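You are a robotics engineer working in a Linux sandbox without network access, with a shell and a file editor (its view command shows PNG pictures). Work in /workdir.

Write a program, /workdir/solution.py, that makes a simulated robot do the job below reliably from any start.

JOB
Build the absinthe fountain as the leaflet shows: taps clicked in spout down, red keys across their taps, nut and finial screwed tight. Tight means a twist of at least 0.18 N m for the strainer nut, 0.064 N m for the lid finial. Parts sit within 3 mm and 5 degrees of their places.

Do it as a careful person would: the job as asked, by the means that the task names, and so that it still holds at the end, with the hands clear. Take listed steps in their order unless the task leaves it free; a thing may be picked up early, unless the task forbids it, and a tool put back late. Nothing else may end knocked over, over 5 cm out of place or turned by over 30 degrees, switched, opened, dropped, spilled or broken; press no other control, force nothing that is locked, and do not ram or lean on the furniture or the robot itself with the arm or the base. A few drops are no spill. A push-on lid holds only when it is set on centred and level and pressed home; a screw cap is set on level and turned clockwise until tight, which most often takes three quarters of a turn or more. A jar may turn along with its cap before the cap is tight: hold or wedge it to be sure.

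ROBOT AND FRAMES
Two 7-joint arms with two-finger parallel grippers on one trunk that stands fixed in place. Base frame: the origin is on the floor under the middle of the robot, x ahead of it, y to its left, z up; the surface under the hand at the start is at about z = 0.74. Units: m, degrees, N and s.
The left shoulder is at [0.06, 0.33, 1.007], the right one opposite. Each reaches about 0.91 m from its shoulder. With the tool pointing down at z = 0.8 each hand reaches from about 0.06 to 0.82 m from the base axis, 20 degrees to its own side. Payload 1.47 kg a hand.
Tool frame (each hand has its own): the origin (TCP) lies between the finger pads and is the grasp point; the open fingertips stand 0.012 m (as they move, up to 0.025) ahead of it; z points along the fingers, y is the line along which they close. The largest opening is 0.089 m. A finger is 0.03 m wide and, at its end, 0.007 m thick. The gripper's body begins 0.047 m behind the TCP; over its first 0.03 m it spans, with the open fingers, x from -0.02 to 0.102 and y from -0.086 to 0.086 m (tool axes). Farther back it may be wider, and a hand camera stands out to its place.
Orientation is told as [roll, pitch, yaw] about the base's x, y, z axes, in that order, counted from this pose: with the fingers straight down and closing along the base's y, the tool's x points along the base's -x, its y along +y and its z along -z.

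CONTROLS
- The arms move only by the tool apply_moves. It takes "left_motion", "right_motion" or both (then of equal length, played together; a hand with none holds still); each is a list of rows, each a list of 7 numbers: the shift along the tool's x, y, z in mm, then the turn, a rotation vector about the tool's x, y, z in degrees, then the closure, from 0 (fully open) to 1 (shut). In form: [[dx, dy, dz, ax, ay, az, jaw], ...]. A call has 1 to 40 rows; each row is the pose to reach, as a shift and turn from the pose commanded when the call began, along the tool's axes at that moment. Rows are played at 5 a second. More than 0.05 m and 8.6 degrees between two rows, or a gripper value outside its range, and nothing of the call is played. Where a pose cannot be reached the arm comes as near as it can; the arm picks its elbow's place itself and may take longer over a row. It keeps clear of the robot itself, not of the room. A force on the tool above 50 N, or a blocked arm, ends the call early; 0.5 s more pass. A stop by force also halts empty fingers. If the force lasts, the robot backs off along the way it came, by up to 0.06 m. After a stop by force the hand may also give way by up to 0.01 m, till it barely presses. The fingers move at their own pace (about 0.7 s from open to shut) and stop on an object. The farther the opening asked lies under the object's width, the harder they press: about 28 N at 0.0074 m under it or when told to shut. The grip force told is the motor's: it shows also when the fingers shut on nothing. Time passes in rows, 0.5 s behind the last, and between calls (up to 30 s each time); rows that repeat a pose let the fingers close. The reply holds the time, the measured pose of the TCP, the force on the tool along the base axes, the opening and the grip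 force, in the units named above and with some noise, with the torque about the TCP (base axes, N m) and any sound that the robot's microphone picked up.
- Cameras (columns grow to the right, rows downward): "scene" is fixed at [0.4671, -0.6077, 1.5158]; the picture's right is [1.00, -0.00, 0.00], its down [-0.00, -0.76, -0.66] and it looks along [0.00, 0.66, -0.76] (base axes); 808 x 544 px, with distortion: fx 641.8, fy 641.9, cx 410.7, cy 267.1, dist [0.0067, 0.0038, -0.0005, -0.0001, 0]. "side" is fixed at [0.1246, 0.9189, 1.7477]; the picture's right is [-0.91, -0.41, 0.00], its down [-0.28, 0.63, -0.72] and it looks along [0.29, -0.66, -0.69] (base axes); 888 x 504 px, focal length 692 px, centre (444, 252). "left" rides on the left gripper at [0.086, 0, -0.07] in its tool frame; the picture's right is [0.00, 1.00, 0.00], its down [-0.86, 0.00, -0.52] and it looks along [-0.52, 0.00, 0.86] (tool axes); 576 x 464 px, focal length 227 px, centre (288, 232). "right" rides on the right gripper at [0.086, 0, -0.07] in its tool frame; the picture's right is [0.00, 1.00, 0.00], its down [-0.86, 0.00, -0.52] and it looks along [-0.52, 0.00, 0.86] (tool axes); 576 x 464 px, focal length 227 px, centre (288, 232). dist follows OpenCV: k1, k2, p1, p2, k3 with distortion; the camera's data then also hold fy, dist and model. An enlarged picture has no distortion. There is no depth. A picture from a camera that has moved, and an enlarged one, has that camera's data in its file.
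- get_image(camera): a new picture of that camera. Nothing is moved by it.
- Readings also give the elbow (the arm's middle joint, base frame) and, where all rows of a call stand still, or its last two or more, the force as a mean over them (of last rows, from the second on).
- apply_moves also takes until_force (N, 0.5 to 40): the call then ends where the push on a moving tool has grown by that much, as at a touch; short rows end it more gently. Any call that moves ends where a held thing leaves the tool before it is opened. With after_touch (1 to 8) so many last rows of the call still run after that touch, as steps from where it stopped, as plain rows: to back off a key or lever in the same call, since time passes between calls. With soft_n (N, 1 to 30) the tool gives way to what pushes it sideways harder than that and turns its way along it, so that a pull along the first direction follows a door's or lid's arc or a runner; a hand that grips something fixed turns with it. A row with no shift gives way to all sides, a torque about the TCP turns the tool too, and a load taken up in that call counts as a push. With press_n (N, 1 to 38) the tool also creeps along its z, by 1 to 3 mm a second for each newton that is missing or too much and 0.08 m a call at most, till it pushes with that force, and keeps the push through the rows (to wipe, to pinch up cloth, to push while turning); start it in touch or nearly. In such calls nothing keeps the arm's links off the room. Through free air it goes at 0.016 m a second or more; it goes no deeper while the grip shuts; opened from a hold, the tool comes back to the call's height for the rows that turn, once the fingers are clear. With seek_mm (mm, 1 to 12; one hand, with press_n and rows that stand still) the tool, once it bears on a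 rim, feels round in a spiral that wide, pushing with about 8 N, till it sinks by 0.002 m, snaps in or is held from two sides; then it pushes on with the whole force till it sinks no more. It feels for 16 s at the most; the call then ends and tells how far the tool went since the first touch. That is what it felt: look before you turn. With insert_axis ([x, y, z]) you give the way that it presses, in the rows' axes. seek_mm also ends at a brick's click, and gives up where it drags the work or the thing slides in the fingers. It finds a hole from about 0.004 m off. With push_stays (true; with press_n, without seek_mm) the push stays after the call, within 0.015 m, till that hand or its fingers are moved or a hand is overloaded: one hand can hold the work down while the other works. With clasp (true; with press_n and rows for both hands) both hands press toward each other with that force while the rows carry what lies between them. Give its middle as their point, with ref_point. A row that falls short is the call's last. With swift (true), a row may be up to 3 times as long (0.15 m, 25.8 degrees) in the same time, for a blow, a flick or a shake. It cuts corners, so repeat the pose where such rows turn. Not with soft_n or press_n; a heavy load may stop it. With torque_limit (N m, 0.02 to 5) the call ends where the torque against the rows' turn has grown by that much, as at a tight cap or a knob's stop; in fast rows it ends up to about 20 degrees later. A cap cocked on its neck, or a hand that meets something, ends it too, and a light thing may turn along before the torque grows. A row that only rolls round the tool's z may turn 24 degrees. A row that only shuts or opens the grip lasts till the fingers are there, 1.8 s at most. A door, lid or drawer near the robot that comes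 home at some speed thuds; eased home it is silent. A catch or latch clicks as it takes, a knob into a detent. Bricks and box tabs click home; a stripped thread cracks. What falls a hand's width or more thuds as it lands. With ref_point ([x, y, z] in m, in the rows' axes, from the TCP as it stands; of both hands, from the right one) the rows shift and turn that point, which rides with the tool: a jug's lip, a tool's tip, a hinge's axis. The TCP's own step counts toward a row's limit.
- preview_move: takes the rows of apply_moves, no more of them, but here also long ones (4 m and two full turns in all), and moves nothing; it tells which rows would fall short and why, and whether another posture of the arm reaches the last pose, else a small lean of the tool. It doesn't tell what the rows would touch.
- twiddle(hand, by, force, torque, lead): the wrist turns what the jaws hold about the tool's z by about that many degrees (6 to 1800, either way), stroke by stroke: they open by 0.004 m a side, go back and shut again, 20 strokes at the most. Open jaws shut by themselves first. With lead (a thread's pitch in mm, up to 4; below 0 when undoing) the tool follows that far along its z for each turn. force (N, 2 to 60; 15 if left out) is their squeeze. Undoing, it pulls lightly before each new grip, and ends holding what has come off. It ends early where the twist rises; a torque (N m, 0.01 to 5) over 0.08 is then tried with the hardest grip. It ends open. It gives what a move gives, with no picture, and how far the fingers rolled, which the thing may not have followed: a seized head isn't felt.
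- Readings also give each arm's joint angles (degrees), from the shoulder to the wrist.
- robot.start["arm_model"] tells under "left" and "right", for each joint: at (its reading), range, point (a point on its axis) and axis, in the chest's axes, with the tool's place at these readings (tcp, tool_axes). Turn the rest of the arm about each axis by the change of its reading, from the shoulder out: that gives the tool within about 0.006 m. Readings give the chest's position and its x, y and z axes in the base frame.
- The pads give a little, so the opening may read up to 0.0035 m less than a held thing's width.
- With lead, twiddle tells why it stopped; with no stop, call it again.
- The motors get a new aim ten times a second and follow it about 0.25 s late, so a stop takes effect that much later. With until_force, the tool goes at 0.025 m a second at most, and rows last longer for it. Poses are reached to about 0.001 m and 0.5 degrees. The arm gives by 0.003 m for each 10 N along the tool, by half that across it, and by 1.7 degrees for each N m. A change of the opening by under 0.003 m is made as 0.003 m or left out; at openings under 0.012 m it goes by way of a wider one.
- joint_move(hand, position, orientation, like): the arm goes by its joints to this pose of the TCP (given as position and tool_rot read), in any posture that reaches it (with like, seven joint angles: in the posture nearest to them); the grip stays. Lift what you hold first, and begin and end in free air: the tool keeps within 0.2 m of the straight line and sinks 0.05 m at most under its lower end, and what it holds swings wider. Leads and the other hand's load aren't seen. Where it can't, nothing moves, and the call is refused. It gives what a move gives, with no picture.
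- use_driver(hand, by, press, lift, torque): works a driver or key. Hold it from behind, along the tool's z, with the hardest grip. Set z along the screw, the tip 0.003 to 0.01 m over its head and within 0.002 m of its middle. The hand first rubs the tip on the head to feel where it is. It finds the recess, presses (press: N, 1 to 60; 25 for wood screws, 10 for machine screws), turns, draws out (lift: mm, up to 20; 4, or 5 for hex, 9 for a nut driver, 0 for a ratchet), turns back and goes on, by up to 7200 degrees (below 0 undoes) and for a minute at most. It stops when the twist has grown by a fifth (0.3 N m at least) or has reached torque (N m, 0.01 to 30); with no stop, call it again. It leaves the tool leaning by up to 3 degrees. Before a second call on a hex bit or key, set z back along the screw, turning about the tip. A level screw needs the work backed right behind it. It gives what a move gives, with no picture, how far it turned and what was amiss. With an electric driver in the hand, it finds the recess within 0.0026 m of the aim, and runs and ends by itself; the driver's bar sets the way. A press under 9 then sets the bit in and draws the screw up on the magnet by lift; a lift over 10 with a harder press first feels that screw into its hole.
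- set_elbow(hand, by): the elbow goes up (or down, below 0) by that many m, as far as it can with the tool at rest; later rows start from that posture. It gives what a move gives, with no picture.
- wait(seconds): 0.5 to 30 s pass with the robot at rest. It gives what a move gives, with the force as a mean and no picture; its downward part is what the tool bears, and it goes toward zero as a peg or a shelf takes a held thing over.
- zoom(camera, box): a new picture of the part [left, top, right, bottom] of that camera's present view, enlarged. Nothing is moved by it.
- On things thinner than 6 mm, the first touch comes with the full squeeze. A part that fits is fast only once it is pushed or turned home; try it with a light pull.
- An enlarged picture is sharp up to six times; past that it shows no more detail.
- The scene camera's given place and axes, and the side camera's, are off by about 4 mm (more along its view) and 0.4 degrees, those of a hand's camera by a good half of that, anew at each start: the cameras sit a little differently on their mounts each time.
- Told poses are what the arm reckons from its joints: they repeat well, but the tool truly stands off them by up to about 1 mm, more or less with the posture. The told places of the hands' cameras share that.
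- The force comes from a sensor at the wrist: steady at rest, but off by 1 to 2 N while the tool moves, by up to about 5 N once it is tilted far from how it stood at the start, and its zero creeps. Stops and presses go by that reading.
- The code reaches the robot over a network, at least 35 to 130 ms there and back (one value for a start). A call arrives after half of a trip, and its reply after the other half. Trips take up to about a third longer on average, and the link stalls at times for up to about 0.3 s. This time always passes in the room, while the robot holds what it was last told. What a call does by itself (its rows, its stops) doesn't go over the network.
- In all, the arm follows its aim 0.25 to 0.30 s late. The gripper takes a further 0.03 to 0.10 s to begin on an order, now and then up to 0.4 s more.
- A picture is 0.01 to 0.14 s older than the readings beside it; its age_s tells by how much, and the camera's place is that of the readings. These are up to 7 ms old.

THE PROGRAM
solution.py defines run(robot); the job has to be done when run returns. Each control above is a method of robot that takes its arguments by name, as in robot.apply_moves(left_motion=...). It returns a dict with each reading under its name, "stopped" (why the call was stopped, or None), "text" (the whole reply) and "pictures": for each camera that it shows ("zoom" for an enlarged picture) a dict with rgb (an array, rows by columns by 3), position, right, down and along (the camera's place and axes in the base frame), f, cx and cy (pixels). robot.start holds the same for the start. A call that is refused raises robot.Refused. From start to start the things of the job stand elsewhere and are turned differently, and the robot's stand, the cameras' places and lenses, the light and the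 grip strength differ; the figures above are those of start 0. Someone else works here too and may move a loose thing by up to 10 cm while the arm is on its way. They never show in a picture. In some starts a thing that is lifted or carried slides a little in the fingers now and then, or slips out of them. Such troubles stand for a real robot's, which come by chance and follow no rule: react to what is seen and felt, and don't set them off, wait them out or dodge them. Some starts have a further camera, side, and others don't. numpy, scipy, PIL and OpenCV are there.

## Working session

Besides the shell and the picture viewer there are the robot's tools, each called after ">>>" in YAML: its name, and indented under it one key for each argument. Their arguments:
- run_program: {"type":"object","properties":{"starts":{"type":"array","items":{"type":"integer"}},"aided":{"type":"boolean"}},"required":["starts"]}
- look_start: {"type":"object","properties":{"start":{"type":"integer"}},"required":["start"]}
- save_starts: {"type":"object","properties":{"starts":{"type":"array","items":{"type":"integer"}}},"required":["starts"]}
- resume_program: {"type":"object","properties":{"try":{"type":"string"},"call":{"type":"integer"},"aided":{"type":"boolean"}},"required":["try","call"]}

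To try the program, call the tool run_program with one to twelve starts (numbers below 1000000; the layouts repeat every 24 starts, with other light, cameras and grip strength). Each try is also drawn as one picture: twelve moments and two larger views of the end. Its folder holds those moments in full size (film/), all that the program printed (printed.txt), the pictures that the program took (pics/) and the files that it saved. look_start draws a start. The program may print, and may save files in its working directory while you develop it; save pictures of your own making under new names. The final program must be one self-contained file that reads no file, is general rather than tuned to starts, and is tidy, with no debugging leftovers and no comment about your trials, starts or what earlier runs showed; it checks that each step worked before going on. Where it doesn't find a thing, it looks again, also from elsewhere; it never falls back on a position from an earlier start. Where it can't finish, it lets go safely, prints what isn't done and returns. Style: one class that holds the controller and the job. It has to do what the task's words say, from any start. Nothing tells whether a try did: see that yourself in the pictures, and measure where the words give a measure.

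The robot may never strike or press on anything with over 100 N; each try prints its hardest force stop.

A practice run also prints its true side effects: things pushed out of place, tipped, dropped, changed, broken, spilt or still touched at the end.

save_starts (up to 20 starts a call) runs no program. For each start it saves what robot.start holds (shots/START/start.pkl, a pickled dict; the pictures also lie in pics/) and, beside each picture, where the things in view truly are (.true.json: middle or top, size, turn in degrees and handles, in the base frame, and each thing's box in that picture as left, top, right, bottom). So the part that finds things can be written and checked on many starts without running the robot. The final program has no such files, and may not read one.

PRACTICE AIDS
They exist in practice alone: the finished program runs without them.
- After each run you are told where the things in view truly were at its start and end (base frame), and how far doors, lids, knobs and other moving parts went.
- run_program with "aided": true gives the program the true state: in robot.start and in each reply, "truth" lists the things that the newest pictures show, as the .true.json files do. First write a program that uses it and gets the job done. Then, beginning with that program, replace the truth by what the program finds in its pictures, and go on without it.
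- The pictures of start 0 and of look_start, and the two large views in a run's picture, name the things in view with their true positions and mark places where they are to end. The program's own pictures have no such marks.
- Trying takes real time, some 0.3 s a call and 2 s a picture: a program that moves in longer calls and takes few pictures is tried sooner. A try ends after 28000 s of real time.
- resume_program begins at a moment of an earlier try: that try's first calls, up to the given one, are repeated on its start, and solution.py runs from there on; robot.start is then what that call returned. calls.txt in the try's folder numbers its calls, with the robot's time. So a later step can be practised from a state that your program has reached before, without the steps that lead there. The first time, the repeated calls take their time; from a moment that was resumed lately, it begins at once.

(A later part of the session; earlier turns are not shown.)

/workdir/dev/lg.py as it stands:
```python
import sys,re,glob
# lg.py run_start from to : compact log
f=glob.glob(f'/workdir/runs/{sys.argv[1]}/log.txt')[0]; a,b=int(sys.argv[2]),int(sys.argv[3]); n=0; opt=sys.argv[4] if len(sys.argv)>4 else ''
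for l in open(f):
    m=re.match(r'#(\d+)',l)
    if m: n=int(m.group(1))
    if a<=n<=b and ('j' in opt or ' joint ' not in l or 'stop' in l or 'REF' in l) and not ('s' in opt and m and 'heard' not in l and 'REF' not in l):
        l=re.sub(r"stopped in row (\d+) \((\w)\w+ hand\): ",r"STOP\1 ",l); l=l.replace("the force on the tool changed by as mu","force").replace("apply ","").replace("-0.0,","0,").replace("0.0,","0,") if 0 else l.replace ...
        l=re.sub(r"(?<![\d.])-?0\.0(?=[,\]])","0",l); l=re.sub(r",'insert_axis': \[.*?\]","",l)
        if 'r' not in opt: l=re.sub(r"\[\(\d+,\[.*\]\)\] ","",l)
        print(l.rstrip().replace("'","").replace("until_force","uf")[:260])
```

```bash
cd /workdir; cat src/j_job.py
```

```text
    # ------------------------------------------------------------ screwing

    def hub_drift(self):
        """How far the hub has turned since it was set in the middle of its play; infinite if that is more than the play allows."""
        drift = np.inf if self.square is None else wrap(heading(self.foot.pose[:3, 0]) - self.square)
        return drift if abs(drift) < HUB_PLAY / 2 + 1 else np.inf

    def feel_play(self, stance, slack):
        """Pushes a spout to both ends of the hub's play. Gives the angle at which the hand stands then, and that of the middle."""
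        hand, centre, at, ends = stance.hand, self.foot.pose[:3, 3], 0.0, []
        zero = self.mean_twist(hand, self.foot)
        for sense in (-1, 1):
            while sense * at < 18 and any(sense * (zero - feel(hand, self.foot)) < 0.16 for feel in (self.twist, self.mean_twist)):
                at += sense
                if self.play({hand: [about(centre, at) @ stance.tool] * 3}):
                    raise Setback(f"the {hand} hand was stopped at the spout")
            ends.append(wrap(heading(self.tool(hand)[:3, 3] - centre) - heading(stance.tool[:3, 3] - centre)))
        if ends[1] - ends[0] - slack < HUB_PLAY - 2.5:
            raise Setback("the hub doesn't turn freely")
        return at, ends[1] - slack / 2 - HUB_PLAY / 2

    def at_spouts(self, swings):
        """The stances with open pads round a spout from which the hand can swing about the stem by these angles, easiest first."""
        found = []
        for tap in self.all("tap"):
            chosen = [grip for grip in grips("tap", [tap.pose], self.supports()) if grip.width < 10 and grip.tool[0, 2] > 0.6]
            found += self.options("tap", chosen, tap.pose @ shift(-5), about(self.foot.pose[:3, 3], np.array(swings)), tap).values()
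        if not found:
            raise Setback("no hand can get at a spout")
        return sorted(found, key=lambda stance: stance.cost + self.doubt * self.random.random())

    def square_hub(self):
        """The hub has play on the stem. Brings it to the middle of that."""
        centre, stance = self.foot.pose[:3, 3], self.at_spouts([-18, 18])[0]
        self.approach(stance)
        self.reach_round(stance.hand, stance.tool, stance.grip)
        slack = spout_slack(stance.grip)
        at, midway = self.feel_play(stance, slack) if self.hub_drift() == np.inf else (0.0, -self.hub_drift())
        for goal in (midway + np.sign(midway - at) * slack / 2, midway):
            self.play({stance.hand: swung(stance.tool, centre, at, goal, 1)})
            at = goal
        self.release(stance.hand)
        self.relocate(self.foot, about(centre, at) @ self.foot.pose)
        self.read_foot()
        self.square = heading(self.foot.pose[:3, 0])
        self.report("the hub is in the middle of its play")

    def plan_sweep(self):
        """A stance for a long clockwise push on a spout, rather toward the robot.

        Pushed from one side, the fountain turns about a point a little beyond its stem.
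        """
        centre, pushes = self.foot.pose[:3, 3], self.at_spouts([-10])
        for push in pushes:
            push.pivot = centre + 18 * MM * unit((centre - push.tool[:3, 3]) * (1, 1, 0))
            world = self.world(push.hand, *self.fountain())
            push.sweep = min(50, -arc(push.hand, push.joints[0], push.pivot, gripper(opening_for(push.grip)), world, (-1,)).last)
        best = max(pushes, key=lambda push: push.sweep - push.cost - (about(push.pivot, -push.sweep) @ self.foot.pose)[0, 3] / MM)
        if best.sweep < 30:
            raise Setback("no hand has room to turn the fountain")
        return best

    def sweep_round(self, push):
        """Pushes the fountain round by a spout, and its hub back from the end of its play."""
        hand, slack = push.hand, spout_slack(push.grip)
        self.approach(push)
        self.reach_round(hand, push.tool, push.grip)
        stopped = self.play({hand: swung(push.tool, push.pivot, 0, -push.sweep, 1.5)}, until_force=15)
        reached = heading(self.tool(hand)[:3, :3] @ push.tool[0, :3])
        self.relocate(self.foot, about(push.pivot, min(reached + (slack + HUB_PLAY) / 2, 0)) @ self.foot.pose)
        tool, centre, back = self.aim[hand], self.foot.pose[:3, 3], slack + HUB_PLAY / 2 + 0.5
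        self.play({hand: swung(tool, centre, 0, back, 1) + swung(tool, centre, back, back - slack / 2, 1)})
        self.release(hand)
        if stopped:
            raise Setback("the fountain doesn't turn freely")
        self.read_foot()

    def turn_fountain(self):
        """Turns the fountain by about a quarter, so that its far tap comes within reach."""
        for key in self.all("key"):
            key.done = False
        turned = 0
        while turned < 70:
            self.make_way()
            push = self.plan_sweep()
            self.sweep_round(push)
            turned += push.sweep - HUB_PLAY
        self.report("the fountain is turned")

    def plan_turning(self, thing):
        """The stance that gives long strokes on a screwed part, with the hand as upright as can be."""
        place, found = place_of(thing.seat), []
        chosen = [above_base(grip) for grip in grips(thing.kind, [place], self.supports())]
        for hand in HANDS:
            world = self.world(hand, thing)
            for stance in stances(hand, chosen, place @ ROUND, [shift(z=10)], world).values():
                stance.arc = arc(hand, stance.joints[0], place[:3, 3], gripper(opening_for(stance.grip)), world)
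                stance.cost += 400 / (stance.arc.first - stance.arc.last + 1) + angle(stance.tool[:3, 2], -Z) / 30
                stance.cost += self.doubt * self.random.random()
                stance.joints = np.vstack([stance.joints, stance.arc.postures[::2]])
                found.append(stance)
        best = easiest(found)
        if not best or best.arc.first - best.arc.last < 30:
            raise Setback(f"no hand has room to turn the {thing.kind}")
        return best

    def bear(self, hand, force):
        """Shifts a hand that grips something fixed till it feels this force. Gives the shift."""
        before, along = self.aim[hand], self.aim[hand][:3, 2]
        for _ in range(3):
            missing = force - self.force(hand)
            if np.linalg.norm(missing) < 1.2:
                break
            self.play({hand: [pose(-0.18 * MM * (missing + along * (along @ missing))) @ self.aim[hand]] * 3})
        return self.aim[hand] @ np.linalg.inv(before)

    def turn_tight(self, stance, thing):
        """Turns a gripped part clockwise, stroke by stroke, till it is tight.

        The nut's stroke that draws it home goes through in one. The finial's last strokes bear down, which holds the lid.
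        """
        hand, swing, thread = stance.hand, stance.arc, THREADS[thing.kind]
        tool, span, at, met, idle, down = self.aim[hand], swing.first - swing.last, 0.0, False, [], np.eye(4)
        lead = max(span - thread.rush - thread.pull - 3, 25)

        def jaws(opening):
            """Opens or shuts the jaws; the axis of the strokes gives way to the force that the grip brings."""
            before = self.force(hand)
            self.set_jaws(hand, opening)
            return pose(0.15 * MM * (before - self.force(hand)) * (1 if opening else -1))

        def ease():
            if thread.push:
                self.play({hand: [np.linalg.inv(down) @ self.aim[hand]] * 2})

        for _ in range(int(720 * thread.turns / span) + 8):
            ahead = 360 * thread.turns - thing.turned
            home = met or (thread.rush and -15 < ahead < lead + 5)
            if home:
                by = min(span, thread.pull if met else ahead + thread.rush)
            else:
                by = min(span, ahead - lead) if thread.rush and ahead > 0 else span
            near = met or ahead - by < 45
            if not (met and at - by >= swing.last):
                ease()
                change = jaws(opening_for(stance.grip))
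                idle.append((1, at / 100, self.twist(hand, thing)))
                self.play({hand: swung(tool, thing.pose[:3, 3], at, swing.first, 22)}, swift=True)
                idle.append((1, swing.first / 100, self.twist(hand, thing)))
                free = self.force(hand)
                change, at = jaws(0) @ change, swing.first
                tool, thing.pose = change @ tool, change @ thing.pose
                self.check_grip(hand)
                down = self.bear(hand, free + thread.push * Z) if thread.push and near else np.eye(4)
            lower = shift(z=-thread.pitch * np.clip(ahead, 0, by) / 360)
            tool, thing.pose = lower @ tool, lower @ thing.pose
            options = {"swift": True} if home else {"torque_limit": 1.2 * thread.tight if near else 0.22}
            stopped = self.play({hand: [down @ row for row in swung(tool, thing.pose[:3, 3], at, at - by, 22 if home else 8.4)]}, **options)
            reached = heading(self.aim[hand][:3, :3] @ tool[0, :3])
            zero = np.linalg.lstsq(np.array(idle)[:, :2], np.array(idle)[:, 2], rcond=0.05)[0] @ (1, reached / 100)
            twist = self.twist(hand, thing) - zero
            thing.turned, at = thing.turned + at - reached, reached
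            if home and twist > 1.1 * thread.tight + 0.04:
                self.report(f"the {thing.kind} is tight at {twist:.2f} N m")
                ease()
                return
            met = twist > 0.15 or (ahead - by < 45 and (stopped or twist > 0.3 * thread.tight + 0.025))
        raise Setback(f"the {thing.kind} doesn't get tight")

    def tighten(self, thing):
        """Screws a part home that sits on its stud."""
        stance = self.plan_turning(thing)
        planned = place_of(thing.seat)[:3, 3]
        self.approach(stance)
        self.inspect(thing, stance)
        self.park(OTHER[stance.hand])
        self.close_on(stance.hand, pose(thing.pose[:3, 3] - planned) @ stance.tool, stance.grip)
        self.turn_tight(stance, thing)
        self.release(stance.hand)
        all_turns = thing.turned > 360 * THREADS[thing.kind].turns - 60
        if not self.approve(thing, stance, strict=False, proud=(1.4 if all_turns else 0.5) + self.doubt / 3):
            raise Setback(f"the {thing.kind} is tight before it is home")
        if not self.undone():
            for key in self.all("key"):
                key.done = False
        self.read_foot()

    # ------------------------------------------------------------ the job

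    def undone(self):
        """The kinds of which a part is still to be fitted, in the leaflet's order."""
        return [kind for kind in LEAFLET if sum(thing.done for thing in self.all(kind)) < COUNT.get(kind, 1)]

    def free_hands(self, keep=None):
        """Lets go of what is fixed, and sets down what is carried unless it is of the kind to keep and safely held."""
        for hand in HANDS:
            if not self.held[hand]:
                self.release(hand)
        for hand, hold in list(self.held.items()):
            if hold and (hold.thing.kind != keep or self.shaky(hand)):
                self.make_way()
                if self.doubt > 2 or not self.set_down(hold.thing):
                    self.lower(hand)

    def hub_is_due(self, kind):
        """Whether the hub is to be squared now: before the keys go in, and again before the nut clamps it if it has drifted."""
        if kind == "key":
            return self.square is None and len(self.loose("key")) == COUNT["key"]
        return kind == "nut" and not self.loose("nut") and abs(self.hub_drift()) > 3.8

    def step(self, kind):
        """Does the next thing that this kind needs."""
        unfinished = [thing for thing in self.all(kind) if thing.built and not thing.done]
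        if not self.surveyed and not any(self.held.values()):
            self.survey()
            self.read_foot()
            self.surveyed = True
        elif self.out_of_reach and self.undone() == ["key"] and not any(self.held.values()):
            self.out_of_reach = False
            self.turn_fountain()
        elif self.hub_is_due(kind) and not any(self.held.values()) and self.doubt < 1.5:
            self.make_way()
            self.square_hub()
        elif not unfinished:
            if len(self.fountain()) <= 3 and self.doubt < 1.5 and not any(self.held.values()):
                self.make_room()
            self.put_on(kind)
        else:
            self.make_way()
            (self.tighten if kind in THREADS else self.reseat)(unfinished[int(2 * self.doubt) % len(unfinished)])

    def build(self):
        """Works through the leaflet. After a setback it looks afresh and tries otherwise, till its patience with a part is spent."""
        setbacks = Counter()
        while self.undone():
            kind = self.undone()[0]
            part = kind, sum(thing.done for thing in self.things), sum(thing.built for thing in self.all("key"))
            if setbacks[part] >= 7:
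                break
            self.doubt = 0.5 * setbacks[part]
            try:
                self.free_hands(keep=kind if setbacks[part] % 3 else None)
                self.step(kind)
            except MISHAPS as setback:
                self.report(setback)
                setbacks[part] += 1
                self.surveyed, self.out_of_reach = False, isinstance(setback, OutOfReach) and kind == "key"

    def stand_clear(self):
        """Frees and parks the hands, and tells how the job stands."""
        for doubt, action in ((0, self.free_hands), (3, self.free_hands), (3, self.make_way)):
            self.doubt = doubt
            try:
                action()
            except MISHAPS as setback:
                self.report(setback)
        self.report("not done: " + ", ".join(self.undone()) if self.undone() else "the fountain is built")


def run(robot):
    builder = FountainBuilder(robot)
    try:
        builder.build()
    finally:
        builder.stand_clear()
```

```bash
cd /workdir; python3 dev/lg.py 059_start37 1200 1270 | cut -c1-200 | grep -v "^X\|twist" | head -90
```

```text
#1200 2312.0 {swift: True} r p=[620.0,-63.1,1064.5] r=[0.3,10.2,-95.1] F=[0.9,-0.5,1.1] M=[0.04,0.13,0.03] w=36.7
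#1201 2313.2  r p=[619.9,-63.2,1064.4] r=[0,9.9,-95.3] F=[0.8,-0.7,1.6] M=[-0.05,0.18,0.04] w=22.4
#1202 2316.8 {torque_limit: 0.22} r p=[618.1,-59.1,1064.7] r=[-0.1,9.8,144.5] F=[0.6,-0.7,0.9] M=[0.07,0.13,0] w=22.4
#1203 2317.9  r p=[618.1,-59.1,1064.7] r=[-0.1,9.8,144.7] F=[0.8,-0.3,1.0] M=[0.08,0.13,0] w=22.4
#1204 2319.1  r p=[618.1,-59.0,1064.7] r=[-0.1,9.8,144.7] F=[0.9,-0.6,0.9] M=[0.11,0.15,0.01] w=36.7
#1205 2321.0 {swift: True} r p=[619.8,-63.0,1063.9] r=[0,9.9,-95.4] F=[0.8,-0.6,1.0] M=[0.06,0.13,0.02] w=36.7
#1206 2322.4  r p=[619.7,-63.2,1064.3] r=[0,9.9,-95.5] F=[0.7,-0.4,1.5] M=[0.03,0.12,0.03] w=22.8
#1207 2323.7  r p=[620.3,-62.7,1064.3] r=[0.1,9.9,-95.5] F=[0,-1.2,5.1] M=[0,0.18,0.03] w=22.8
#1208 2324.8  r p=[620.3,-62.8,1064.3] r=[0.1,10.0,-95.5] F=[0.3,-1.0,7.6] M=[0.02,0.27,0.03] w=22.8
#1209 2326.1  r p=[620.3,-62.8,1064.3] r=[0.1,10.0,-95.5] F=[0.1,-1.0,8.6] M=[0.02,0.29,0.04] w=22.8
#1210 2329.7 {torque_limit: 0.0768} r p=[618.5,-57.9,1063.9] r=[-0.3,10.2,144.8] F=[0.2,-0.8,7.8] M=[0.04,0.1,0.01] w=22.8
#1211 2330.8  r p=[618.3,-58.7,1064.3] r=[0,10.0,144.8] F=[0.9,-0.1,1.4] M=[0.12,0.03,0.02] w=22.8
#1212 2332.0  r p=[618.3,-58.7,1064.1] r=[0,10.0,144.6] F=[0.8,-0.4,1.1] M=[0.07,0.14,0] w=37.2
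#1213 2333.8 {swift: True} r p=[619.7,-62.4,1064.3] r=[0,10.0,-95.4] F=[0.8,0.2,1.5] M=[-0.04,0.12,0.02] w=37.2
#1214 2335.2  r p=[620.3,-63.1,1064.4] r=[-0.1,10.0,-95.5] F=[0.6,0,1.2] M=[-0.01,0.11,0.03] w=22.8
#1215 2336.4  r p=[620.3,-63.1,1064.4] r=[0,10.1,-95.5] F=[0.4,-0.4,6.3] M=[-0.02,0.22,0.03] w=22.8
#1216 2337.6  r p=[620.3,-63.1,1064.4] r=[0,10.1,-95.5] F=[0.4,-0.4,7.4] M=[-0.03,0.25,0.03] w=22.8
#1217 2338.8  r p=[620.3,-63.1,1064.3] r=[0.1,10.2,-95.5] F=[-0.5,-0.8,9.5] M=[-0.02,0.26,0.04] w=22.8
#1218 2342.5 {torque_limit: 0.0768} r p=[618.3,-57.6,1063.8] r=[-0.5,10.2,144.7] F=[0.7,-0.1,8.5] M=[0.06,0.06,0.02] w=22.8
#1219 2343.6  r p=[618.0,-58.4,1063.9] r=[-0.2,10.0,144.7] F=[0.7,-0.3,1.6] M=[0.14,0.05,0.01] w=22.8
#1220 2344.8  r p=[618.1,-58.7,1064.3] r=[-0.2,10.0,144.7] F=[1.0,-0.5,1.2] M=[0.09,0.17,0] w=36.7
#1221 2346.6 {swift: True} r p=[619.9,-63.3,1064.1] r=[0.2,10.0,-95.1] F=[0.8,-0.7,1.0] M=[0.05,0.12,0.03] w=36.7
#1222 2347.8  r p=[620.1,-63.3,1063.9] r=[0.1,10.0,-95.2] F=[0.4,-0.4,1.4] M=[0.02,0.12,0.03] w=22.4
#1223 2349.0  r p=[620.1,-63.3,1063.8] r=[0.2,10.0,-95.2] F=[0.5,-0.4,5.0] M=[-0.01,0.2,0.03] w=22.4
#1224 2350.2  r p=[620.2,-63.0,1063.8] r=[0.2,10.0,-95.2] F=[0.3,-1.6,7.4] M=[-0.06,0.28,0.03] w=22.4
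#1225 2351.4  r p=[620.1,-63.0,1063.8] r=[0.3,10.1,-95.2] F=[1.6,-0.8,8.4] M=[-0.04,0.31,0.02] w=22.4
#1226 2355.0 {torque_limit: 0.0768} r p=[618.2,-57.9,1063.4] r=[-0.4,10.4,144.6] F=[2.1,-0.2,8.1] M=[0.12,0.14,0.02] w=22.4
#1227 2356.1  r p=[617.8,-58.8,1063.7] r=[0.1,10.2,144.7] F=[0.9,-0.4,1.1] M=[0.11,0.12,0] w=22.4
#1228 2357.3  r p=[617.9,-58.7,1064.5] r=[0.1,10.2,144.7] F=[1.0,-0.4,1.2] M=[0.08,0.17,0] w=36.7
#1229 2359.1 {swift: True} r p=[620.3,-63.3,1064.6] r=[0.2,9.9,-95.1] F=[0.9,-0.1,1.1] M=[0,0.15,0.03] w=36.7
#1230 2360.5  r p=[620.4,-63.3,1064.5] r=[0.1,9.9,-95.2] F=[0.9,-0.2,1.2] M=[0.02,0.15,0.03] w=22.8
#1231 2361.7  r p=[620.4,-63.3,1064.5] r=[0.2,9.9,-95.2] F=[0.7,-0.2,4.9] M=[-0.02,0.22,0.03] w=22.8
#1232 2362.9  r p=[620.2,-63.3,1064.5] r=[0.3,10.0,-95.2] F=[1.9,-0.8,7.0] M=[0,0.3,0.04] w=22.8
#1233 2364.2  r p=[620.8,-62.9,1064.4] r=[0.3,10.1,-95.2] F=[-0.5,-1.4,9.6] M=[-0.02,0.33,0.04] w=22.8
#1234 2367.8 {torque_limit: 0.0768} r p=[618.9,-58.1,1064.1] r=[-0.3,10.3,144.4] F=[-0.1,-1.5,9.0] M=[-0.02,0.04,0] w=22.4
#1235 2368.9  r p=[617.8,-58.0,1064.4] r=[0,10.0,144.4] F=[0.8,-0.4,1.1] M=[0.09,0.05,0] w=22.4
#1236 2370.1  r p=[617.9,-58.0,1064.4] r=[0,10.0,144.4] F=[0.9,-0.3,1.1] M=[0.07,0.15,0] w=37.2
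#1237 2372.0 {swift: True} r p=[619.8,-63.0,1063.9] r=[-0.1,10.0,-95.3] F=[0.8,-0.1,0.8] M=[-0.01,0.11,0.03] w=37.2
#1238 2373.4  r p=[619.6,-62.9,1064.3] r=[-0.1,10.0,-95.3] F=[0.3,0,1.5] M=[-0.01,0.1,0.03] w=22.8
#1239 2374.6  r p=[619.6,-62.9,1064.3] r=[0,10.1,-95.3] F=[0.4,-0.2,5.0] M=[-0.02,0.16,0.03] w=22.8
#1240 2375.8  r p=[619.6,-62.9,1064.3] r=[0,10.1,-95.3] F=[-0.1,-0.5,7.5] M=[-0.01,0.21,0.04] w=22.8
#1241 2377.0  r p=[619.6,-62.9,1064.2] r=[0.1,10.2,-95.3] F=[-0.4,-0.5,8.6] M=[-0.04,0.23,0.04] w=22.8
#1242 2380.6 {torque_limit: 0.0768} r p=[618.2,-58.8,1063.8] r=[-0.4,10.2,144.7] F=[0.4,-0.6,8.7] M=[-0.09,0.18,0.05] w=22.8
#1243 2381.9  r p=[618.3,-58.8,1064.2] r=[-0.2,9.8,144.7] F=[0.9,-0.2,1.1] M=[0.06,0.15,0] w=22.8
#1244 2383.1  r p=[618.0,-58.8,1065.1] r=[-0.2,9.8,144.7] F=[0.7,-0.4,0.9] M=[0.08,0.13,0.01] w=36.7
#1245 2384.9 {swift: True} r p=[619.4,-62.9,1064.8] r=[0.2,10.0,-95.2] F=[0.9,-0.1,1.2] M=[-0.01,0.13,0.03] w=36.7
#1246 2386.1  r p=[619.3,-62.9,1064.5] r=[0.1,10.0,-95.3] F=[0.4,-0.1,1.5] M=[-0.01,0.1,0.03] w=22.4
#1247 2387.3  r p=[619.3,-62.9,1064.5] r=[0.2,10.0,-95.3] F=[0.6,-0.3,5.1] M=[-0.02,0.22,0.04] w=22.4
#1248 2388.5  r p=[619.3,-62.9,1064.5] r=[0.2,10.0,-95.3] F=[0.3,-0.5,7.5] M=[-0.04,0.29,0.03] w=22.4
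#1249 2389.7  r p=[619.3,-62.9,1064.5] r=[0.3,10.1,-95.3] F=[0.2,-0.7,8.7] M=[-0.04,0.32,0.03] w=22.4
#1250 2390.5 {swift: True} r p=[619.9,-62.4,1064.4] r=[0.3,10.4,-103.4] F=[0.1,-0.4,7.8] M=[0.08,0.18,0.06] w=22.4
#1251 2391.6  r p=[619.3,-62.6,1064.6] r=[0.1,10.1,-103.4] F=[0.5,-0.4,1.5] M=[0.08,0.07,0.04] w=22.4
#1252 2392.8  r p=[619.4,-62.6,1064.6] r=[0.1,10.1,-103.4] F=[0.8,-0.3,1.2] M=[0.02,0.12,0.02] w=36.7
#1253 2393.6 {swift: True} r p=[619.1,-62.4,1064.8] r=[0.2,10.1,-95.2] F=[1.0,-0.1,1.1] M=[-0.02,0.15,0.03] w=36.7
#1254 2394.8  r p=[619.2,-62.5,1064.7] r=[0.1,10.1,-95.2] F=[0.9,-0.4,1.3] M=[0.02,0.14,0.03] w=22.8
#1255 2396.0  r p=[619.2,-62.5,1064.6] r=[0.2,10.1,-95.2] F=[0.7,-0.5,5.1] M=[-0.01,0.23,0.03] w=22.8
#1256 2397.2  r p=[619.2,-62.5,1064.6] r=[0.2,10.2,-95.2] F=[0.2,-0.7,7.5] M=[-0.02,0.29,0.03] w=22.8
#1257 2398.4  r p=[619.2,-62.5,1064.6] r=[0.3,10.2,-95.2] F=[-0.2,-1.1,8.5] M=[0,0.29,0.03] w=22.8
#1258 2399.6 {torque_limit: 0.0768} r p=[619.6,-63.1,1064.6] r=[0.3,10.4,-107.7] F=[1.2,-0.6,1.2] M=[-0.04,0.18,0.03] w=22.8 STOP3 the torque grew by the amount asked; th
#1259 2400.5 {swift: True} r p=[619.0,-61.4,1064.6] r=[0.4,10.2,-115.5] F=[1.1,-0.5,8.8] M=[0.09,0.19,0.1] w=22.8
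#1260 2401.4 {swift: True} r p=[618.8,-61.0,1064.5] r=[0.3,10.2,-123.6] F=[0.4,-0.4,9.1] M=[0.1,0.22,0.09] w=22.8
#1261 2402.3 {swift: True} r p=[618.7,-60.5,1064.4] r=[0.4,10.2,-131.6] F=[0.1,-1.0,8.7] M=[0.02,0.14,0.11] w=22.8
#1262 2403.2 {swift: True} r p=[618.4,-60.6,1064.3] r=[0.1,10.4,-139.8] F=[0.8,-0.9,8.8] M=[0.03,0.07,0.1] w=22.8
#1263 2404.1 {swift: True} r p=[618.4,-60.1,1064.3] r=[0.1,10.4,-147.7] F=[1.1,-0.9,8.3] M=[0.02,0.17,0.09] w=22.8
#1264 2405.0 {swift: True} r p=[617.7,-59.6,1064.3] r=[0,10.4,-155.4] F=[-0.9,-1.7,8.7] M=[0.03,0.1,0.11] w=22.8
#1265 2406.0 {swift: True} r p=[617.8,-59.7,1064.2] r=[0.1,10.6,-163.6] F=[0.9,-0.6,7.9] M=[0.02,0.13,0.11] w=22.8
#1266 2406.9 {swift: True} r p=[617.4,-59.2,1064.4] r=[-0.1,10.4,-171.8] F=[0.2,-1.1,8.9] M=[-0.01,0.11,0.09] w=22.8
#1267 2407.8 {swift: True} r p=[617.7,-59.1,1064.4] r=[-0.1,10.3,-179.7] F=[0.5,-0.8,7.9] M=[0.06,0.13,0.08] w=22.8
#1268 2408.7 {swift: True} r p=[617.5,-58.9,1064.3] r=[0,10.3,172.3] F=[0.5,-1.5,7.5] M=[0.1,0.18,0.09] w=22.8
#1269 2409.6 {swift: True} r p=[617.3,-58.0,1064.0] r=[0.1,10.5,164.3] F=[0.2,-0.9,7.9] M=[0.05,0.14,0.07] w=22.8
Traceback (most recent call last):
  File "solution.py", line 2438, in run
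    try: main(b)
         ~~~~^^^
  File "solution.py", line 2464, in main
    b.make_way(); b.tighten(b.all("finial")[0]); show(b, "end")
                  ~~~~~~~~~^^^^^^^^^^^^^^^^^^^^
  File "solution.py", line 2262, in tighten
    self.turn_tight(stance, thing)
    ~~~~~~~~~~~~~~~^^^^^^^^^^^^^^^
  File "solution.py", line 2252, in turn_tight
    raise Setback(f"the {thing.kind} doesnt get tight")
<run_path>.Setback: the finial doesnt get tight
```

```bash
cd /workdir; for r in runs/057_* runs/058_*; do echo $r; grep "^X" $r/log.txt | awk '{k=$0; sub(/.*keys/,"",k); sub(/\|.*/,"",k); if (k!=p) print substr($0,1,120); p=k}' | head -24; done | cut -c1-125 | head -150
```

```text
runs/057_start13
X #645 approve hub 0.0 [0.62, -0.06] keys [-2, None, None, None] | foot -90 sleeve -103
X #674 pre-feed hub 0.0 [0.62, -0.06] keys [-2, -1, None, None] | foot -90 sleeve -103
X #719 pre-feed hub 0.0 [0.62, -0.06] keys [-2, -1, None, -1] | foot -90 sleeve -103
X #731 approve hub 0.0 [0.62, -0.06] keys [-2, -1, None, -2] | foot -90 sleeve -103
X #760 pre-feed hub 0.0 [0.62, -0.06] keys [-2, -1, 1, -2] | foot -90 sleeve -103
X #771 approve hub 0.0 [0.621, -0.06] keys [-2, -1, 0, -2] | sleeve -103
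X #1008 turn_tight hub 0.0 [0.621, -0.06] keys [-3, -2, 0, -2] | foot -91 sleeve -103 bowl -103 nut -55
X #1206 approve hub 0.0 [0.621, -0.06] keys [-2, -1, 0, -2] | foot -91 sleeve -103 bowl -103 nut -55 lid 167 finial -159
X #1227 approve hub 0.0 [0.621, -0.06] keys [-2, -1, 1, -2] | foot -91 sleeve -103 bowl -104 nut -55 lid 167 finial -160
X #1360 approve hub -37.0 [0.626, -0.058] keys [0, 0, 2, 0] | foot -122 sleeve -135 bowl -140 nut -90 lid 118 finial 152
X #1483 approve hub -58.0 [0.635, -0.056] keys [0, 2, 0, 0] | foot -143 sleeve -156 bowl -161 nut -111 lid 85 finial 119
runs/057_start28
X #595 approve hub -179.0 [0.62, 0.09] keys [None, 0, None, None] | foot -90 sleeve 76
X #632 pre-feed hub -179.0 [0.62, 0.09] keys [None, 0, 0, None] | foot -90 sleeve 76
X #674 pre-feed hub -179.0 [0.62, 0.09] keys [0, 0, 0, None] | foot -90 sleeve 76
X #720 pre-feed hub -179.0 [0.62, 0.09] keys [0, 0, 0, -1] | foot -90 sleeve 76
X #994 turn_tight hub -180.0 [0.62, 0.09] keys [1, 1, 1, 0] | foot -90 sleeve 75 bowl 149 nut 96
X #1003 approve hub -180.0 [0.62, 0.09] keys [1, 0, 1, 0] | foot -90 sleeve 75 bowl 149 nut 96
X #1153 hold_down hub -180.0 [0.62, 0.09] keys [1, 1, 1, 0] | foot -90 sleeve 75 bowl 149 nut 96 lid 60 finial -111
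X #1158 pre-turn_tight hub -180.0 [0.62, 0.09] keys [1, 0, 1, 0] | foot -90 sleeve 75 bowl 149 nut 96 lid 60 finial -111
X #1199 turn_tight hub 179.0 [0.62, 0.09] keys [1, 1, 1, 0] | foot -90 sleeve 75 bowl 147 nut 97 lid 57 finial -114
X #1212 approve hub 180.0 [0.62, 0.09] keys [0, 0, 0, -1] | foot -90 sleeve 75 bowl 147 nut 97 lid 57 finial -114
X #1235 approve hub 180.0 [0.62, 0.09] keys [0, 0, 0, 0] | foot -90 sleeve 75 bowl 147 nut 97 lid 57 finial -114
X #1358 approve hub 166.0 [0.617, 0.092] keys [2, 1, 1, 0] | foot -99 sleeve 65 bowl 134 nut 84 lid 30 finial -141
runs/057_start30
X #707 approve hub 91.0 [0.689, -0.062] keys [None, 0, None, None] | sleeve 47
X #753 pre-feed hub 91.0 [0.689, -0.062] keys [0, 0, None, None] | foot -88 sleeve 47
X #766 approve hub 91.0 [0.689, -0.062] keys [1, 0, None, None] | foot -88 sleeve 47
X #798 pre-feed hub 91.0 [0.689, -0.062] keys [1, 0, None, -1] | foot -88 sleeve 47
X #810 approve hub 91.0 [0.689, -0.062] keys [1, 1, None, 1] | foot -88 sleeve 47
X #842 pre-feed hub 91.0 [0.689, -0.062] keys [1, 1, 0, 1] | foot -88 sleeve 47
X #1099 turn_tight hub 91.0 [0.689, -0.062] keys [1, 1, 0, 0] | foot -88 sleeve 47 bowl -143 nut -76
X #1296 turn_tight hub 91.0 [0.689, -0.061] keys [1, 1, 0, 1] | foot -88 sleeve 47 bowl -142 nut -76 lid -142 finial -12
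X #1306 approve hub 91.0 [0.689, -0.061] keys [2, 1, 0, 1] | foot -88 sleeve 47 bowl -141 nut -76 lid -142 finial -128
X #1446 approve hub 68.0 [0.685, -0.061] keys [3, 2, 1, 1] | foot -108 sleeve 26 bowl -165 nut -98 lid -175 finial -161
runs/057_start31
X #614 approve hub 91.0 [0.67, 0.091] keys [None, None, None, -1] | foot -90 sleeve 175
X #647 pre-feed hub 91.0 [0.67, 0.091] keys [0, None, None, -1] | foot -90 sleeve 175
X #692 pre-feed hub 91.0 [0.67, 0.091] keys [0, None, 0, -1] | foot -90 sleeve 175
X #693 feed hub 90.0 [0.67, 0.09] keys [1, None, 1, 0] | foot -90 sleeve 175
X #735 pre-feed hub 90.0 [0.67, 0.091] keys [1, 0, 1, 0] | foot -90 sleeve 175
X #1161 turn_tight hub 90.0 [0.671, 0.091] keys [1, 0, 0, 0] | foot -90 sleeve 175 bowl -146 nut -50 lid -49 finial -133
X #1171 approve hub 90.0 [0.671, 0.091] keys [1, 0, 1, 0] | foot -90 sleeve 175 bowl -146 nut -50 lid -49 finial -132
X #1316 approve hub 84.0 [0.668, 0.088] keys [1, 0, 0, 0] | foot -95 sleeve 170 bowl -152 nut -56 lid -70 finial -154
runs/057_start36
X #638 approve hub -87.0 [0.67, 0.042] keys [0, None, None, None] | foot -88 sleeve -164
X #667 pre-feed hub -87.0 [0.67, 0.042] keys [0, 0, None, None] | foot -88 sleeve -164
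X #705 pre-feed hub -87.0 [0.67, 0.042] keys [0, 0, None, 0] | foot -88 sleeve -164
X #706 feed hub -88.0 [0.67, 0.042] keys [1, 0, None, 1] | foot -88 sleeve -164
X #717 approve hub -88.0 [0.67, 0.042] keys [1, 0, None, 0] | foot -88 sleeve -164
X #752 pre-feed hub -88.0 [0.67, 0.042] keys [1, 0, -1, 0] | foot -88 sleeve -164
X #753 feed hub -88.0 [0.67, 0.042] keys [1, -1, -1, -1] | foot -88 sleeve -164
X #764 approve hub -88.0 [0.67, 0.042] keys [1, 0, 0, 0] | sleeve -164
X #1094 turn_tight hub -88.0 [0.67, 0.042] keys [1, -1, 0, 0] | foot -88 sleeve -164 bowl 123 nut 137
X #1262 turn_tight hub -89.0 [0.67, 0.042] keys [1, 0, 0, 0] | foot -88 sleeve -165 bowl 122 nut 137 lid 66 finial -150
runs/058_start26
X #617 approve hub -180.0 [0.67, -0.059] keys [None, 4, None, None] | foot -90 sleeve 10
X #648 set_right hub -180.0 [0.67, -0.059] keys [None, 1, None, None] | foot -90 sleeve 10
X #686 pre-feed hub -180.0 [0.67, -0.059] keys [None, 1, 0, None] | foot -90 sleeve 10
X #728 pre-feed hub -180.0 [0.67, -0.059] keys [0, 1, 0, None] | foot -90 sleeve 10
X #729 feed hub -180.0 [0.671, -0.059] keys [0, 1, 1, None] | foot -90 sleeve 10
X #771 pre-feed hub -180.0 [0.67, -0.059] keys [0, 1, 1, 0] | foot -90 sleeve 10
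X #1091 pre-feed hub -180.0 [0.67, -0.059] keys [-1, 1, 1, 0] | foot -90 sleeve 10 bowl -141 nut -1 lid -134
X #1258 turn_tight hub -180.0 [0.67, -0.06] keys [2, 2, 0, 1] | foot -90 sleeve 10 bowl -141 nut 27 lid -139 finial 168
X #1361 sweep_round hub 143.0 [0.644, -0.065] keys [9, 12, 2, 14] | foot -125 sleeve -26 bowl -176 nut 32 lid -176 finia
X #1389 sweep_round hub 112.0 [0.617, -0.049] keys [11, 22, 12, 11] | foot -163 sleeve -64 bowl 154 nut -6 lid 155 finia
X #1473 sweep_round hub 78.0 [0.595, -0.06] keys [13, 34, 11, 11] | foot 167 sleeve -94 bowl 127 nut -36 lid 129 finial 
X #1500 sweep_round hub 42.0 [0.57, -0.055] keys [34, 11, -39, 14] | sleeve -126 bowl 87 nut -69 lid 89 finial 35
X #1526 pre-feed hub 41.0 [0.57, -0.055] keys [34, 1, -39, 14] | foot 134 sleeve -126 bowl 87 nut -69 lid 88 finial 35
X #1565 pre-feed hub 41.0 [0.57, -0.055] keys [35, 1, -39, 0] | foot 134 sleeve -126 bowl 87 nut -69 lid 89 finial 35
X #1566 feed hub 42.0 [0.57, -0.055] keys [34, 1, -39, -1] | foot 134 sleeve -126 bowl 87 nut -69 lid 89 finial 35
X #1609 set_right hub 42.0 [0.57, -0.055] keys [34, 1, 23, 0] | sleeve -126 bowl 87 nut -69 lid 89 finial 35
X #1637 pre-feed hub 43.0 [0.57, -0.055] keys [34, 1, -1, 0] | foot 134 sleeve -126 bowl 88 nut -69 lid 90 finial 36
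X #1682 set_right hub 43.0 [0.57, -0.055] keys [17, 1, -1, 0] | foot 134 sleeve -126 bowl 88 nut -69 lid 90 finial 36
X #1708 pre-feed hub 43.0 [0.57, -0.055] keys [0, 2, -1, 0] | foot 134 sleeve -126 bowl 88 nut -69 lid 90 finial 36
X #1709 feed hub 43.0 [0.57, -0.055] keys [0, 1, -1, 0] | foot 134 sleeve -126 bowl 88 nut -69 lid 90 finial 36
X #1733 pre-feed hub 43.0 [0.57, -0.055] keys [-4, 1, -1, 0] | foot 134 sleeve -126 bowl 88 nut -69 lid 90 finial 36
runs/058_start35
X #661 approve hub 177.0 [0.687, 0.086] keys [None, None, -3, None] | sleeve 130
X #694 pre-feed hub 177.0 [0.687, 0.086] keys [1, None, -3, None] | foot -93 sleeve 130
X #695 feed hub 178.0 [0.687, 0.086] keys [0, None, -4, None] | foot -93 sleeve 130
X #705 approve hub 178.0 [0.687, 0.086] keys [0, None, -3, None] | foot -93 sleeve 130
X #739 pre-feed hub 178.0 [0.687, 0.086] keys [0, None, -3, 0] | foot -93 sleeve 130
X #740 feed hub 178.0 [0.687, 0.086] keys [1, None, -3, 0] | foot -93 sleeve 130
X #785 pre-feed hub 178.0 [0.687, 0.086] keys [1, -1, -3, 0] | foot -93 sleeve 130
X #786 feed hub 177.0 [0.687, 0.087] keys [1, 0, -3, 0] | foot -93 sleeve 130
X #1474 pre-turn_tight hub 171.0 [0.688, 0.086] keys [1, -25, -3, 1] | foot -94 sleeve 126 bowl -1 nut -107 lid -49 fini
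X #1518 approve hub 172.0 [0.688, 0.086] keys [0, -26, -4, 0] | foot -94 sleeve 126 bowl -9 nut -107 lid -62 finial 127
X #1542 approve hub 173.0 [0.688, 0.086] keys [1, -26, -4, 0] | foot -94 sleeve 126 bowl -8 nut -107 lid -61 finial 128
X #1555 pre-feed hub 173.0 [0.688, 0.086] keys [0, -26, -1, 0] | foot -94 sleeve 126 bowl -9 nut -107 lid -61 finial 128
X #1618 pre-feed hub 171.0 [0.688, 0.086] keys [2, 1, 0, 1] | foot -94 sleeve 126 bowl -9 nut -107 lid -62 finial 127
X #1619 feed hub 171.0 [0.688, 0.086] keys [1, 1, 0, 1] | foot -94 sleeve 126 bowl -9 nut -107 lid -62 finial 127
X #1657 sweep_round hub 135.0 [0.657, 0.086] keys [5, 5, 3, None] | foot -132 sleeve 88 bowl -35 nut -146 lid -84 finial
X #1685 sweep_round hub 99.0 [0.633, 0.103] keys [12, 1, 9, 11] | foot -170 sleeve 51 bowl -70 nut 176 lid -118 finial 7
X #1716 pre-feed hub 99.0 [0.633, 0.102] keys [12, 1, 9, 12] | foot -170 sleeve 51 bowl -70 nut 176 lid -118 finial 71
X #1743 pre-feed hub 99.0 [0.633, 0.102] keys [11, 2, 9, 11] | foot -170 sleeve 51 bowl -70 nut 176 lid -118 finial 70
X #1746 set_right hub 99.0 [0.633, 0.103] keys [11, 1, 9, 11] | foot -170 sleeve 52 bowl -70 nut 176 lid -118 finial 70
X #1787 pre-feed hub 99.0 [0.633, 0.103] keys [11, 1, 9, 0] | foot -170 sleeve 52 bowl -70 nut 176 lid -118 finial 70
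X #1826 pre-feed hub 100.0 [0.633, 0.102] keys [11, 1, -2, 0] | foot -170 sleeve 52 bowl -69 nut 176 lid -117 finial 71
X #1916 sweep_round hub 62.0 [0.606, 0.094] keys [13, 12, -2, 2] | foot 155 sleeve 16 bowl -102 nut 138 lid -147 finial 
X #1944 sweep_round hub 29.0 [0.577, 0.107] keys [11, -2, 5, 12] | foot 117 sleeve -22 bowl -141 nut 100 lid 174 finial 
X #1971 pre-feed hub 28.0 [0.577, 0.107] keys [1, -2, 5, 12] | foot 117 sleeve -22 bowl -142 nut 100 lid 173 finial 2
runs/058_start37
X #589 approve hub 0.0 [0.62, -0.06] keys [0, None, None, None] | foot -90 sleeve -113
X #620 pre-feed hub 0.0 [0.62, -0.06] keys [0, 0, None, None] | foot -90 sleeve -113
X #621 feed hub 0.0 [0.62, -0.06] keys [-1, 0, None, None] | foot -90 sleeve -113
X #632 approve hub 0.0 [0.62, -0.06] keys [-1, -1, None, None] | sleeve -113
X #669 pre-feed hub 0.0 [0.62, -0.06] keys [-1, -1, None, -1] | foot -90 sleeve -113
X #670 feed hub 0.0 [0.62, -0.06] keys [0, 0, None, -1] | foot -90 sleeve -113
X #716 pre-feed hub 0.0 [0.62, -0.06] keys [0, 0, 0, -1] | foot -90 sleeve -113
X #717 feed hub 0.0 [0.62, -0.06] keys [-1, -1, 0, -1] | foot -90 sleeve -113
X #728 approve hub 0.0 [0.62, -0.06] keys [-1, -1, 1, -1] | sleeve -113
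X #927 pre-feed hub 0.0 [0.62, -0.06] keys [-1, -1, 3, -1] | foot -90 sleeve -113 bowl -81 nut -30
X #1045 approve hub 0.0 [0.62, -0.06] keys [-1, -1, 3, -2] | sleeve -113 bowl -82 nut -54
X #1168 pre-turn_tight hub 0.0 [0.62, -0.06] keys [18, -3, 13, -8] | foot -90 sleeve -113 bowl -82 nut -27 lid 152 finia
X #1339 pre-turn_tight hub -3.0 [0.62, -0.061] keys [22, -3, 14, -9] | foot -90 sleeve -114 bowl -117 nut 26 lid -96 fin
X #1358 approve hub -3.0 [0.62, -0.061] keys [21, -3, 14, -9] | sleeve -114 bowl -120 nut 26 lid -98 finial -43
X #1395 pre-feed hub -3.0 [0.62, -0.061] keys [21, -3, 14, 0] | foot -90 sleeve -114 bowl -118 nut 26 lid -97 finial -42
X #1396 feed hub -3.0 [0.62, -0.061] keys [22, -3, 14, 0] | foot -90 sleeve -114 bowl -118 nut 26 lid -96 finial -41
X #1435 pre-feed hub -3.0 [0.62, -0.061] keys [21, 0, 14, 0] | foot -90 sleeve -114 bowl -118 nut 26 lid -96 finial -41
X #1526 sweep_round hub -26.0 [0.6, -0.065] keys [30, 7, 13, 2] | foot -118 sleeve -141 bowl -138 nut -1 lid -115 finial
X #1557 sweep_round hub -60.0 [0.575, -0.054] keys [10, 11, 4, 33] | foot -151 sleeve -175 bowl -170 nut -35 lid -148 fi
X #1636 approve hub -106.0 [0.538, -0.074] keys [11, 11, 8, 33] | foot 160 sleeve 137 bowl 153 nut -84 lid 173 finial -1
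X #1651 pre-feed hub -106.0 [0.538, -0.074] keys [11, 11, 0, 33] | foot 160 sleeve 137 bowl 153 nut -84 lid 173 finial -
X #1652 feed hub -106.0 [0.538, -0.074] keys [11, 12, 0, 33] | foot 160 sleeve 137 bowl 153 nut -84 lid 173 finial -131
X #1689 pre-feed hub -106.0 [0.538, -0.074] keys [0, 12, 0, 33] | foot 160 sleeve 137 bowl 153 nut -84 lid 173 finial -1
X #1690 feed hub -106.0 [0.538, -0.074] keys [1, 12, 0, 34] | foot 160 sleeve 137 bowl 153 nut -84 lid 174 finial -131
runs/058_start54
X #626 approve hub 90.0 [0.685, -0.065] keys [None, 0, None, None] | sleeve 74
X #656 pre-feed hub 90.0 [0.685, -0.065] keys [0, 0, None, None] | foot -90 sleeve 74
X #668 approve hub 90.0 [0.685, -0.065] keys [-1, 0, None, None] | foot -90 sleeve 74
X #704 pre-feed hub 90.0 [0.685, -0.065] keys [-1, 0, -1, None] | foot -90 sleeve 74
X #705 feed hub 89.0 [0.685, -0.065] keys [0, 1, 0, None] | foot -90 sleeve 74
X #715 approve hub 89.0 [0.685, -0.065] keys [0, 1, 1, None] | foot -90 sleeve 74
X #743 pre-feed hub 89.0 [0.685, -0.065] keys [0, 1, 1, 0] | foot -90 sleeve 74
X #744 feed hub 90.0 [0.685, -0.065] keys [0, 0, 0, -2] | foot -90 sleeve 74
X #794 feed hub 90.0 [0.685, -0.065] keys [-1, 0, 0, -2] | foot -90 sleeve 74
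X #1150 feed hub 89.0 [0.685, -0.065] keys [0, 1, 1, -1] | foot -90 sleeve 74 bowl -128 nut 5 lid -127 finial -143
X #1183 pre-turn_tight hub 90.0 [0.685, -0.065] keys [-1, 0, 0, -2] | foot -90 sleeve 74 bowl -128 nut 5 lid -126 finial
X #1264 turn_tight hub 90.0 [0.685, -0.064] keys [0, 0, 0, -1] | foot -90 sleeve 74 bowl -126 nut 6 lid -126 finial -143
X #1274 approve hub 90.0 [0.685, -0.064] keys [0, 1, 0, -1] | foot -90 sleeve 74 bowl -126 nut 6 lid -126 finial -143
X #1308 pre-feed hub 90.0 [0.685, -0.064] keys [0, 1, -1, -1] | foot -90 sleeve 74 bowl -126 nut 6 lid -126 finial -143
X #1383 sweep_round hub 60.0 [0.664, -0.076] keys [4, 3, -1, 0] | foot -119 sleeve 44 bowl -155 nut -24 lid -155 finial 
X #1459 approve hub 26.0 [0.636, -0.065] keys [6, 31, -42, 6] | sleeve 10 bowl 172 nut -58 lid 172 finial 155
X #1473 pre-feed hub 26.0 [0.636, -0.065] keys [5, 1, -42, 6] | foot -152 sleeve 10 bowl 172 nut -58 lid 172 finial 155
X #1563 sweep_round hub -14.0 [0.62, -0.041] keys [10, 3, -39, 11] | foot 169 sleeve -29 bowl 133 nut -97 lid 133 finial
X #1638 approve hub -68.0 [0.58, -0.027] keys [-5, -44, -4, 14] | foot 117 sleeve -82 bowl 86 nut -148 lid 96 finial 79
X #1756 approve hub -114.0 [0.547, -0.044] keys [-3, -44, -7, 2] | foot 71 sleeve -128 bowl 40 nut 164 lid 50 finial 33
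X #1829 sweep_round hub -151.0 [0.555, -0.014] keys [-45, -8, 6, -2] | foot 34 sleeve -165 bowl 3 nut 127 lid 17 finial 
```

```bash
cd /workdir; cat dev/x_watch.py; cat dev/x_fin.py; grep -n "THREADS\|HUB_PLAY" src/c_parts.py; sed -n '/^THREADS/,/^$/p' src/c_parts.py
```

```text
def yaws(b):
    T = b.robot._r.get_image(camera="scene")["truth"]; T = T.get("things", []) if isinstance(T, dict) else T
    d = {}
    for t in T:
        n = t["name"].split()[-1]; m = t.get("centre") or t.get("top")
        if n in ("key", "hub", "nut", "bowl", "foot", "sleeve", "lid", "finial") and m[2] > 0.8 and np.linalg.norm((np.array(m) - b.foot.pose[:3, 3])[:2]) < 0.09:
            if n == "key": n += str(int(round(heading(np.array(m) - b.foot.pose[:3, 3]) / 90)) % 4)
            d[n] = (t["yaw"], m)
    return d
def show(b, tag):
    d = yaws(b); h = d.get("hub", (np.nan, [0, 0]))
    log(f"X #{b.robot.n} {tag} hub {h[0]} {h[1][:2]} keys {[round((d['key%d' % k][0] - h[0] + 45) % 90 - 45) if 'key%d' % k in d and h[0] == h[0] else None for k in range(4)]} | " + " ".join(f"{n} {d[n][0]:.0f}" for n in ("foot", "sleeve", "bowl", "nut", "lid", "finial") if n in d))
def hook(name, before=False):
    f = getattr(Dev, name)
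    def g(self, *a, **k):
        on = sum(t.built for t in self.all("key")) > 0
        if on and before: show(self, "pre-" + name)
        r = f(self, *a, **k)
        if on: show(self, name)
        return r
    setattr(Dev, name, g)
for n in ("feed", "sweep_round", "turn_tight", "square_hub"): hook(n, True)
for n in ("approve", "start_thread", "set_right"): hook(n)
def main(b):
    b.build()
    if not b.undone():
        b.doubt = 0
        try: b.turn_fountain()
        except Setback as e: b.report(e); b.surveyed = False
        b.build()
    b.stand_clear(); show(b, "end")
def yaws(b):
    T = b.robot._r.get_image(camera="scene")["truth"]; T = T.get("things", []) if isinstance(T, dict) else T
    d = {}
    for t in T:
        n = t["name"].split()[-1]; m = t.get("centre") or t.get("top")
        if n in ("key", "hub", "nut", "bowl", "foot", "sleeve", "lid", "finial") and m[2] > 0.8 and np.linalg.norm((np.array(m) - b.foot.pose[:3, 3])[:2]) < 0.09:
            if n == "key": n += str(int(round(heading(np.array(m) - b.foot.pose[:3, 3]) / 90)) % 4)
            d[n] = (t["yaw"], m)
    return d
def show(b, tag):
    d = yaws(b); h = d.get("hub", (np.nan, [0, 0]))
    log(f"X #{b.robot.n} {tag} hub {h[0]} {h[1][:2]} keys {[round((d['key%d' % k][0] - h[0] + 45) % 90 - 45) if 'key%d' % k in d and h[0] == h[0] else None for k in range(4)]} | " + " ".join(f"{n} {d[n][0]:.0f}" for n in ("foot", "sleeve", "bowl", "nut", "lid", "finial") if n in d))

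_play = Dev.play
def play(self, ways, **o):
    r = _play(self, ways, **o)
    if self.watching and any(self.jaws[h] == 0 for h in ways) and (o or False) and "until_force" not in o: show(self, "stroke")
    return r
Dev.play = play; Dev.watching = False
def main(b):
    b.watching = True
    b.make_way(); b.tighten(b.all("finial")[0]); show(b, "end")
130:SPOUT_REACH, HUB_PLAY = 100, 11
134:THREADS = {"nut": Record(pitch=1.1, turns=6, tight=0.18, rush=42, pull=15, push=0),
THREADS = {"nut": Record(pitch=1.1, turns=6, tight=0.18, rush=42, pull=15, push=0),
           "finial": Record(pitch=1.0, turns=3, tight=0.064, rush=0, pull=8, push=10)}
```

```bash
cd /workdir; cp -r src bak/src_059; cat dev/ed.py; grep -n "OutOfReach\|out_of_reach\|at_spouts\|relocate\|spout_slack\|def arc" src/*; sed -n '/^def arc/,/^def /p' src/e_planning.py
```

```text
def sub(p,*pairs):
    p='/workdir/'+(p if '/' in p else 'src/'+p); s=open(p).read()
    for a,b in zip(pairs[::2],pairs[1::2]):
        assert s.count(a)==1,(s.count(a),a)
        s=s.replace(a,b)
    open(p,'w').write(s)
def span(f,a,b,new):
    p='/workdir/src/'+f; s=open(p).read(); assert s.count(a)==1,(a,s.count(a)); i=s.index(a); j=s.index(b,i) if b else len(s); open(p,'w').write(s[:i]+new+s[j:])
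src/e_planning.py:96:def spout_slack(grip):
src/e_planning.py:151:def arc(hand, joints, centre, solids, world, senses=(1, -1)):
src/f_builder.py:13:class OutOfReach(Setback):
src/f_builder.py:39:        self.out_of_reach = False
src/g_looking.py:129:    def relocate(self, thing, at):
src/g_looking.py:189:        self.relocate(foot, best.pose)
src/g_looking.py:206:            self.relocate(parent, bodies[0].pose)
src/g_looking.py:225:        self.relocate(self.foot, fixed.pose)
src/h_handling.py:236:                raise OutOfReach(f"no hand can get at the {kind}'s seat")
src/h_handling.py:262:        self.relocate(self.foot, pose((self.tool(hand) - stance.tool)[:3, 3] * (1, 1, 0)) @ self.foot.pose)
src/i_seating.py:173:            raise OutOfReach(f"no hand can get at the {thing.kind}")
src/j_job.py:23:    def at_spouts(self, swings):
src/j_job.py:35:        centre, stance = self.foot.pose[:3, 3], self.at_spouts([-18, 18])[0]
src/j_job.py:38:        slack = spout_slack(stance.grip)
src/j_job.py:44:        self.relocate(self.foot, about(centre, at) @ self.foot.pose)
src/j_job.py:54:        centre, pushes = self.foot.pose[:3, 3], self.at_spouts([-10])
src/j_job.py:66:        hand, slack = push.hand, spout_slack(push.grip)
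src/j_job.py:71:        self.relocate(self.foot, about(push.pivot, min(reached + (slack + HUB_PLAY) / 2, 0)) @ self.foot.pose)
src/j_job.py:219:        elif self.out_of_reach and self.undone() == ["key"] and not any(self.held.values()):
src/j_job.py:220:            self.out_of_reach = False
src/j_job.py:248:                self.surveyed, self.out_of_reach = False, isinstance(setback, OutOfReach) and kind == "key"
def arc(hand, joints, centre, solids, world, senses=(1, -1)):
    """The widest swing of a tool about the vertical through the centre, up to 120 degrees: its angles and postures."""
    tool = forward(hand, joints)[0]
    postures, strains = {0: joints}, {0: 0.0}
    for sense in senses:
        angles, before = sense * np.arange(10, 121, 10), joints
        for a, strain, options in zip(angles, *inverse(hand, about(centre, angles) @ tool)):
            jump = np.abs(options - before).max(1)
            spare = np.minimum(options * mirror(hand) - JOINT_LOW, JOINT_HIGH - options * mirror(hand)).min(1)
            costs = np.where((jump < 30) & (spare > 10), strain + jump / 30, np.inf)
            before = options[costs.argmin()]
            if costs.min() == np.inf or room(hand, before, solids, world) < 3 * MM:
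                break
            postures[a], strains[a] = before, strain[costs.argmin()]
    while len(postures) > 13:
        del postures[max((min(postures), max(postures)), key=strains.get)]
    return Record(first=max(postures), last=min(postures), postures=list(postures.values()))


def between_hands(giver, taker):
```

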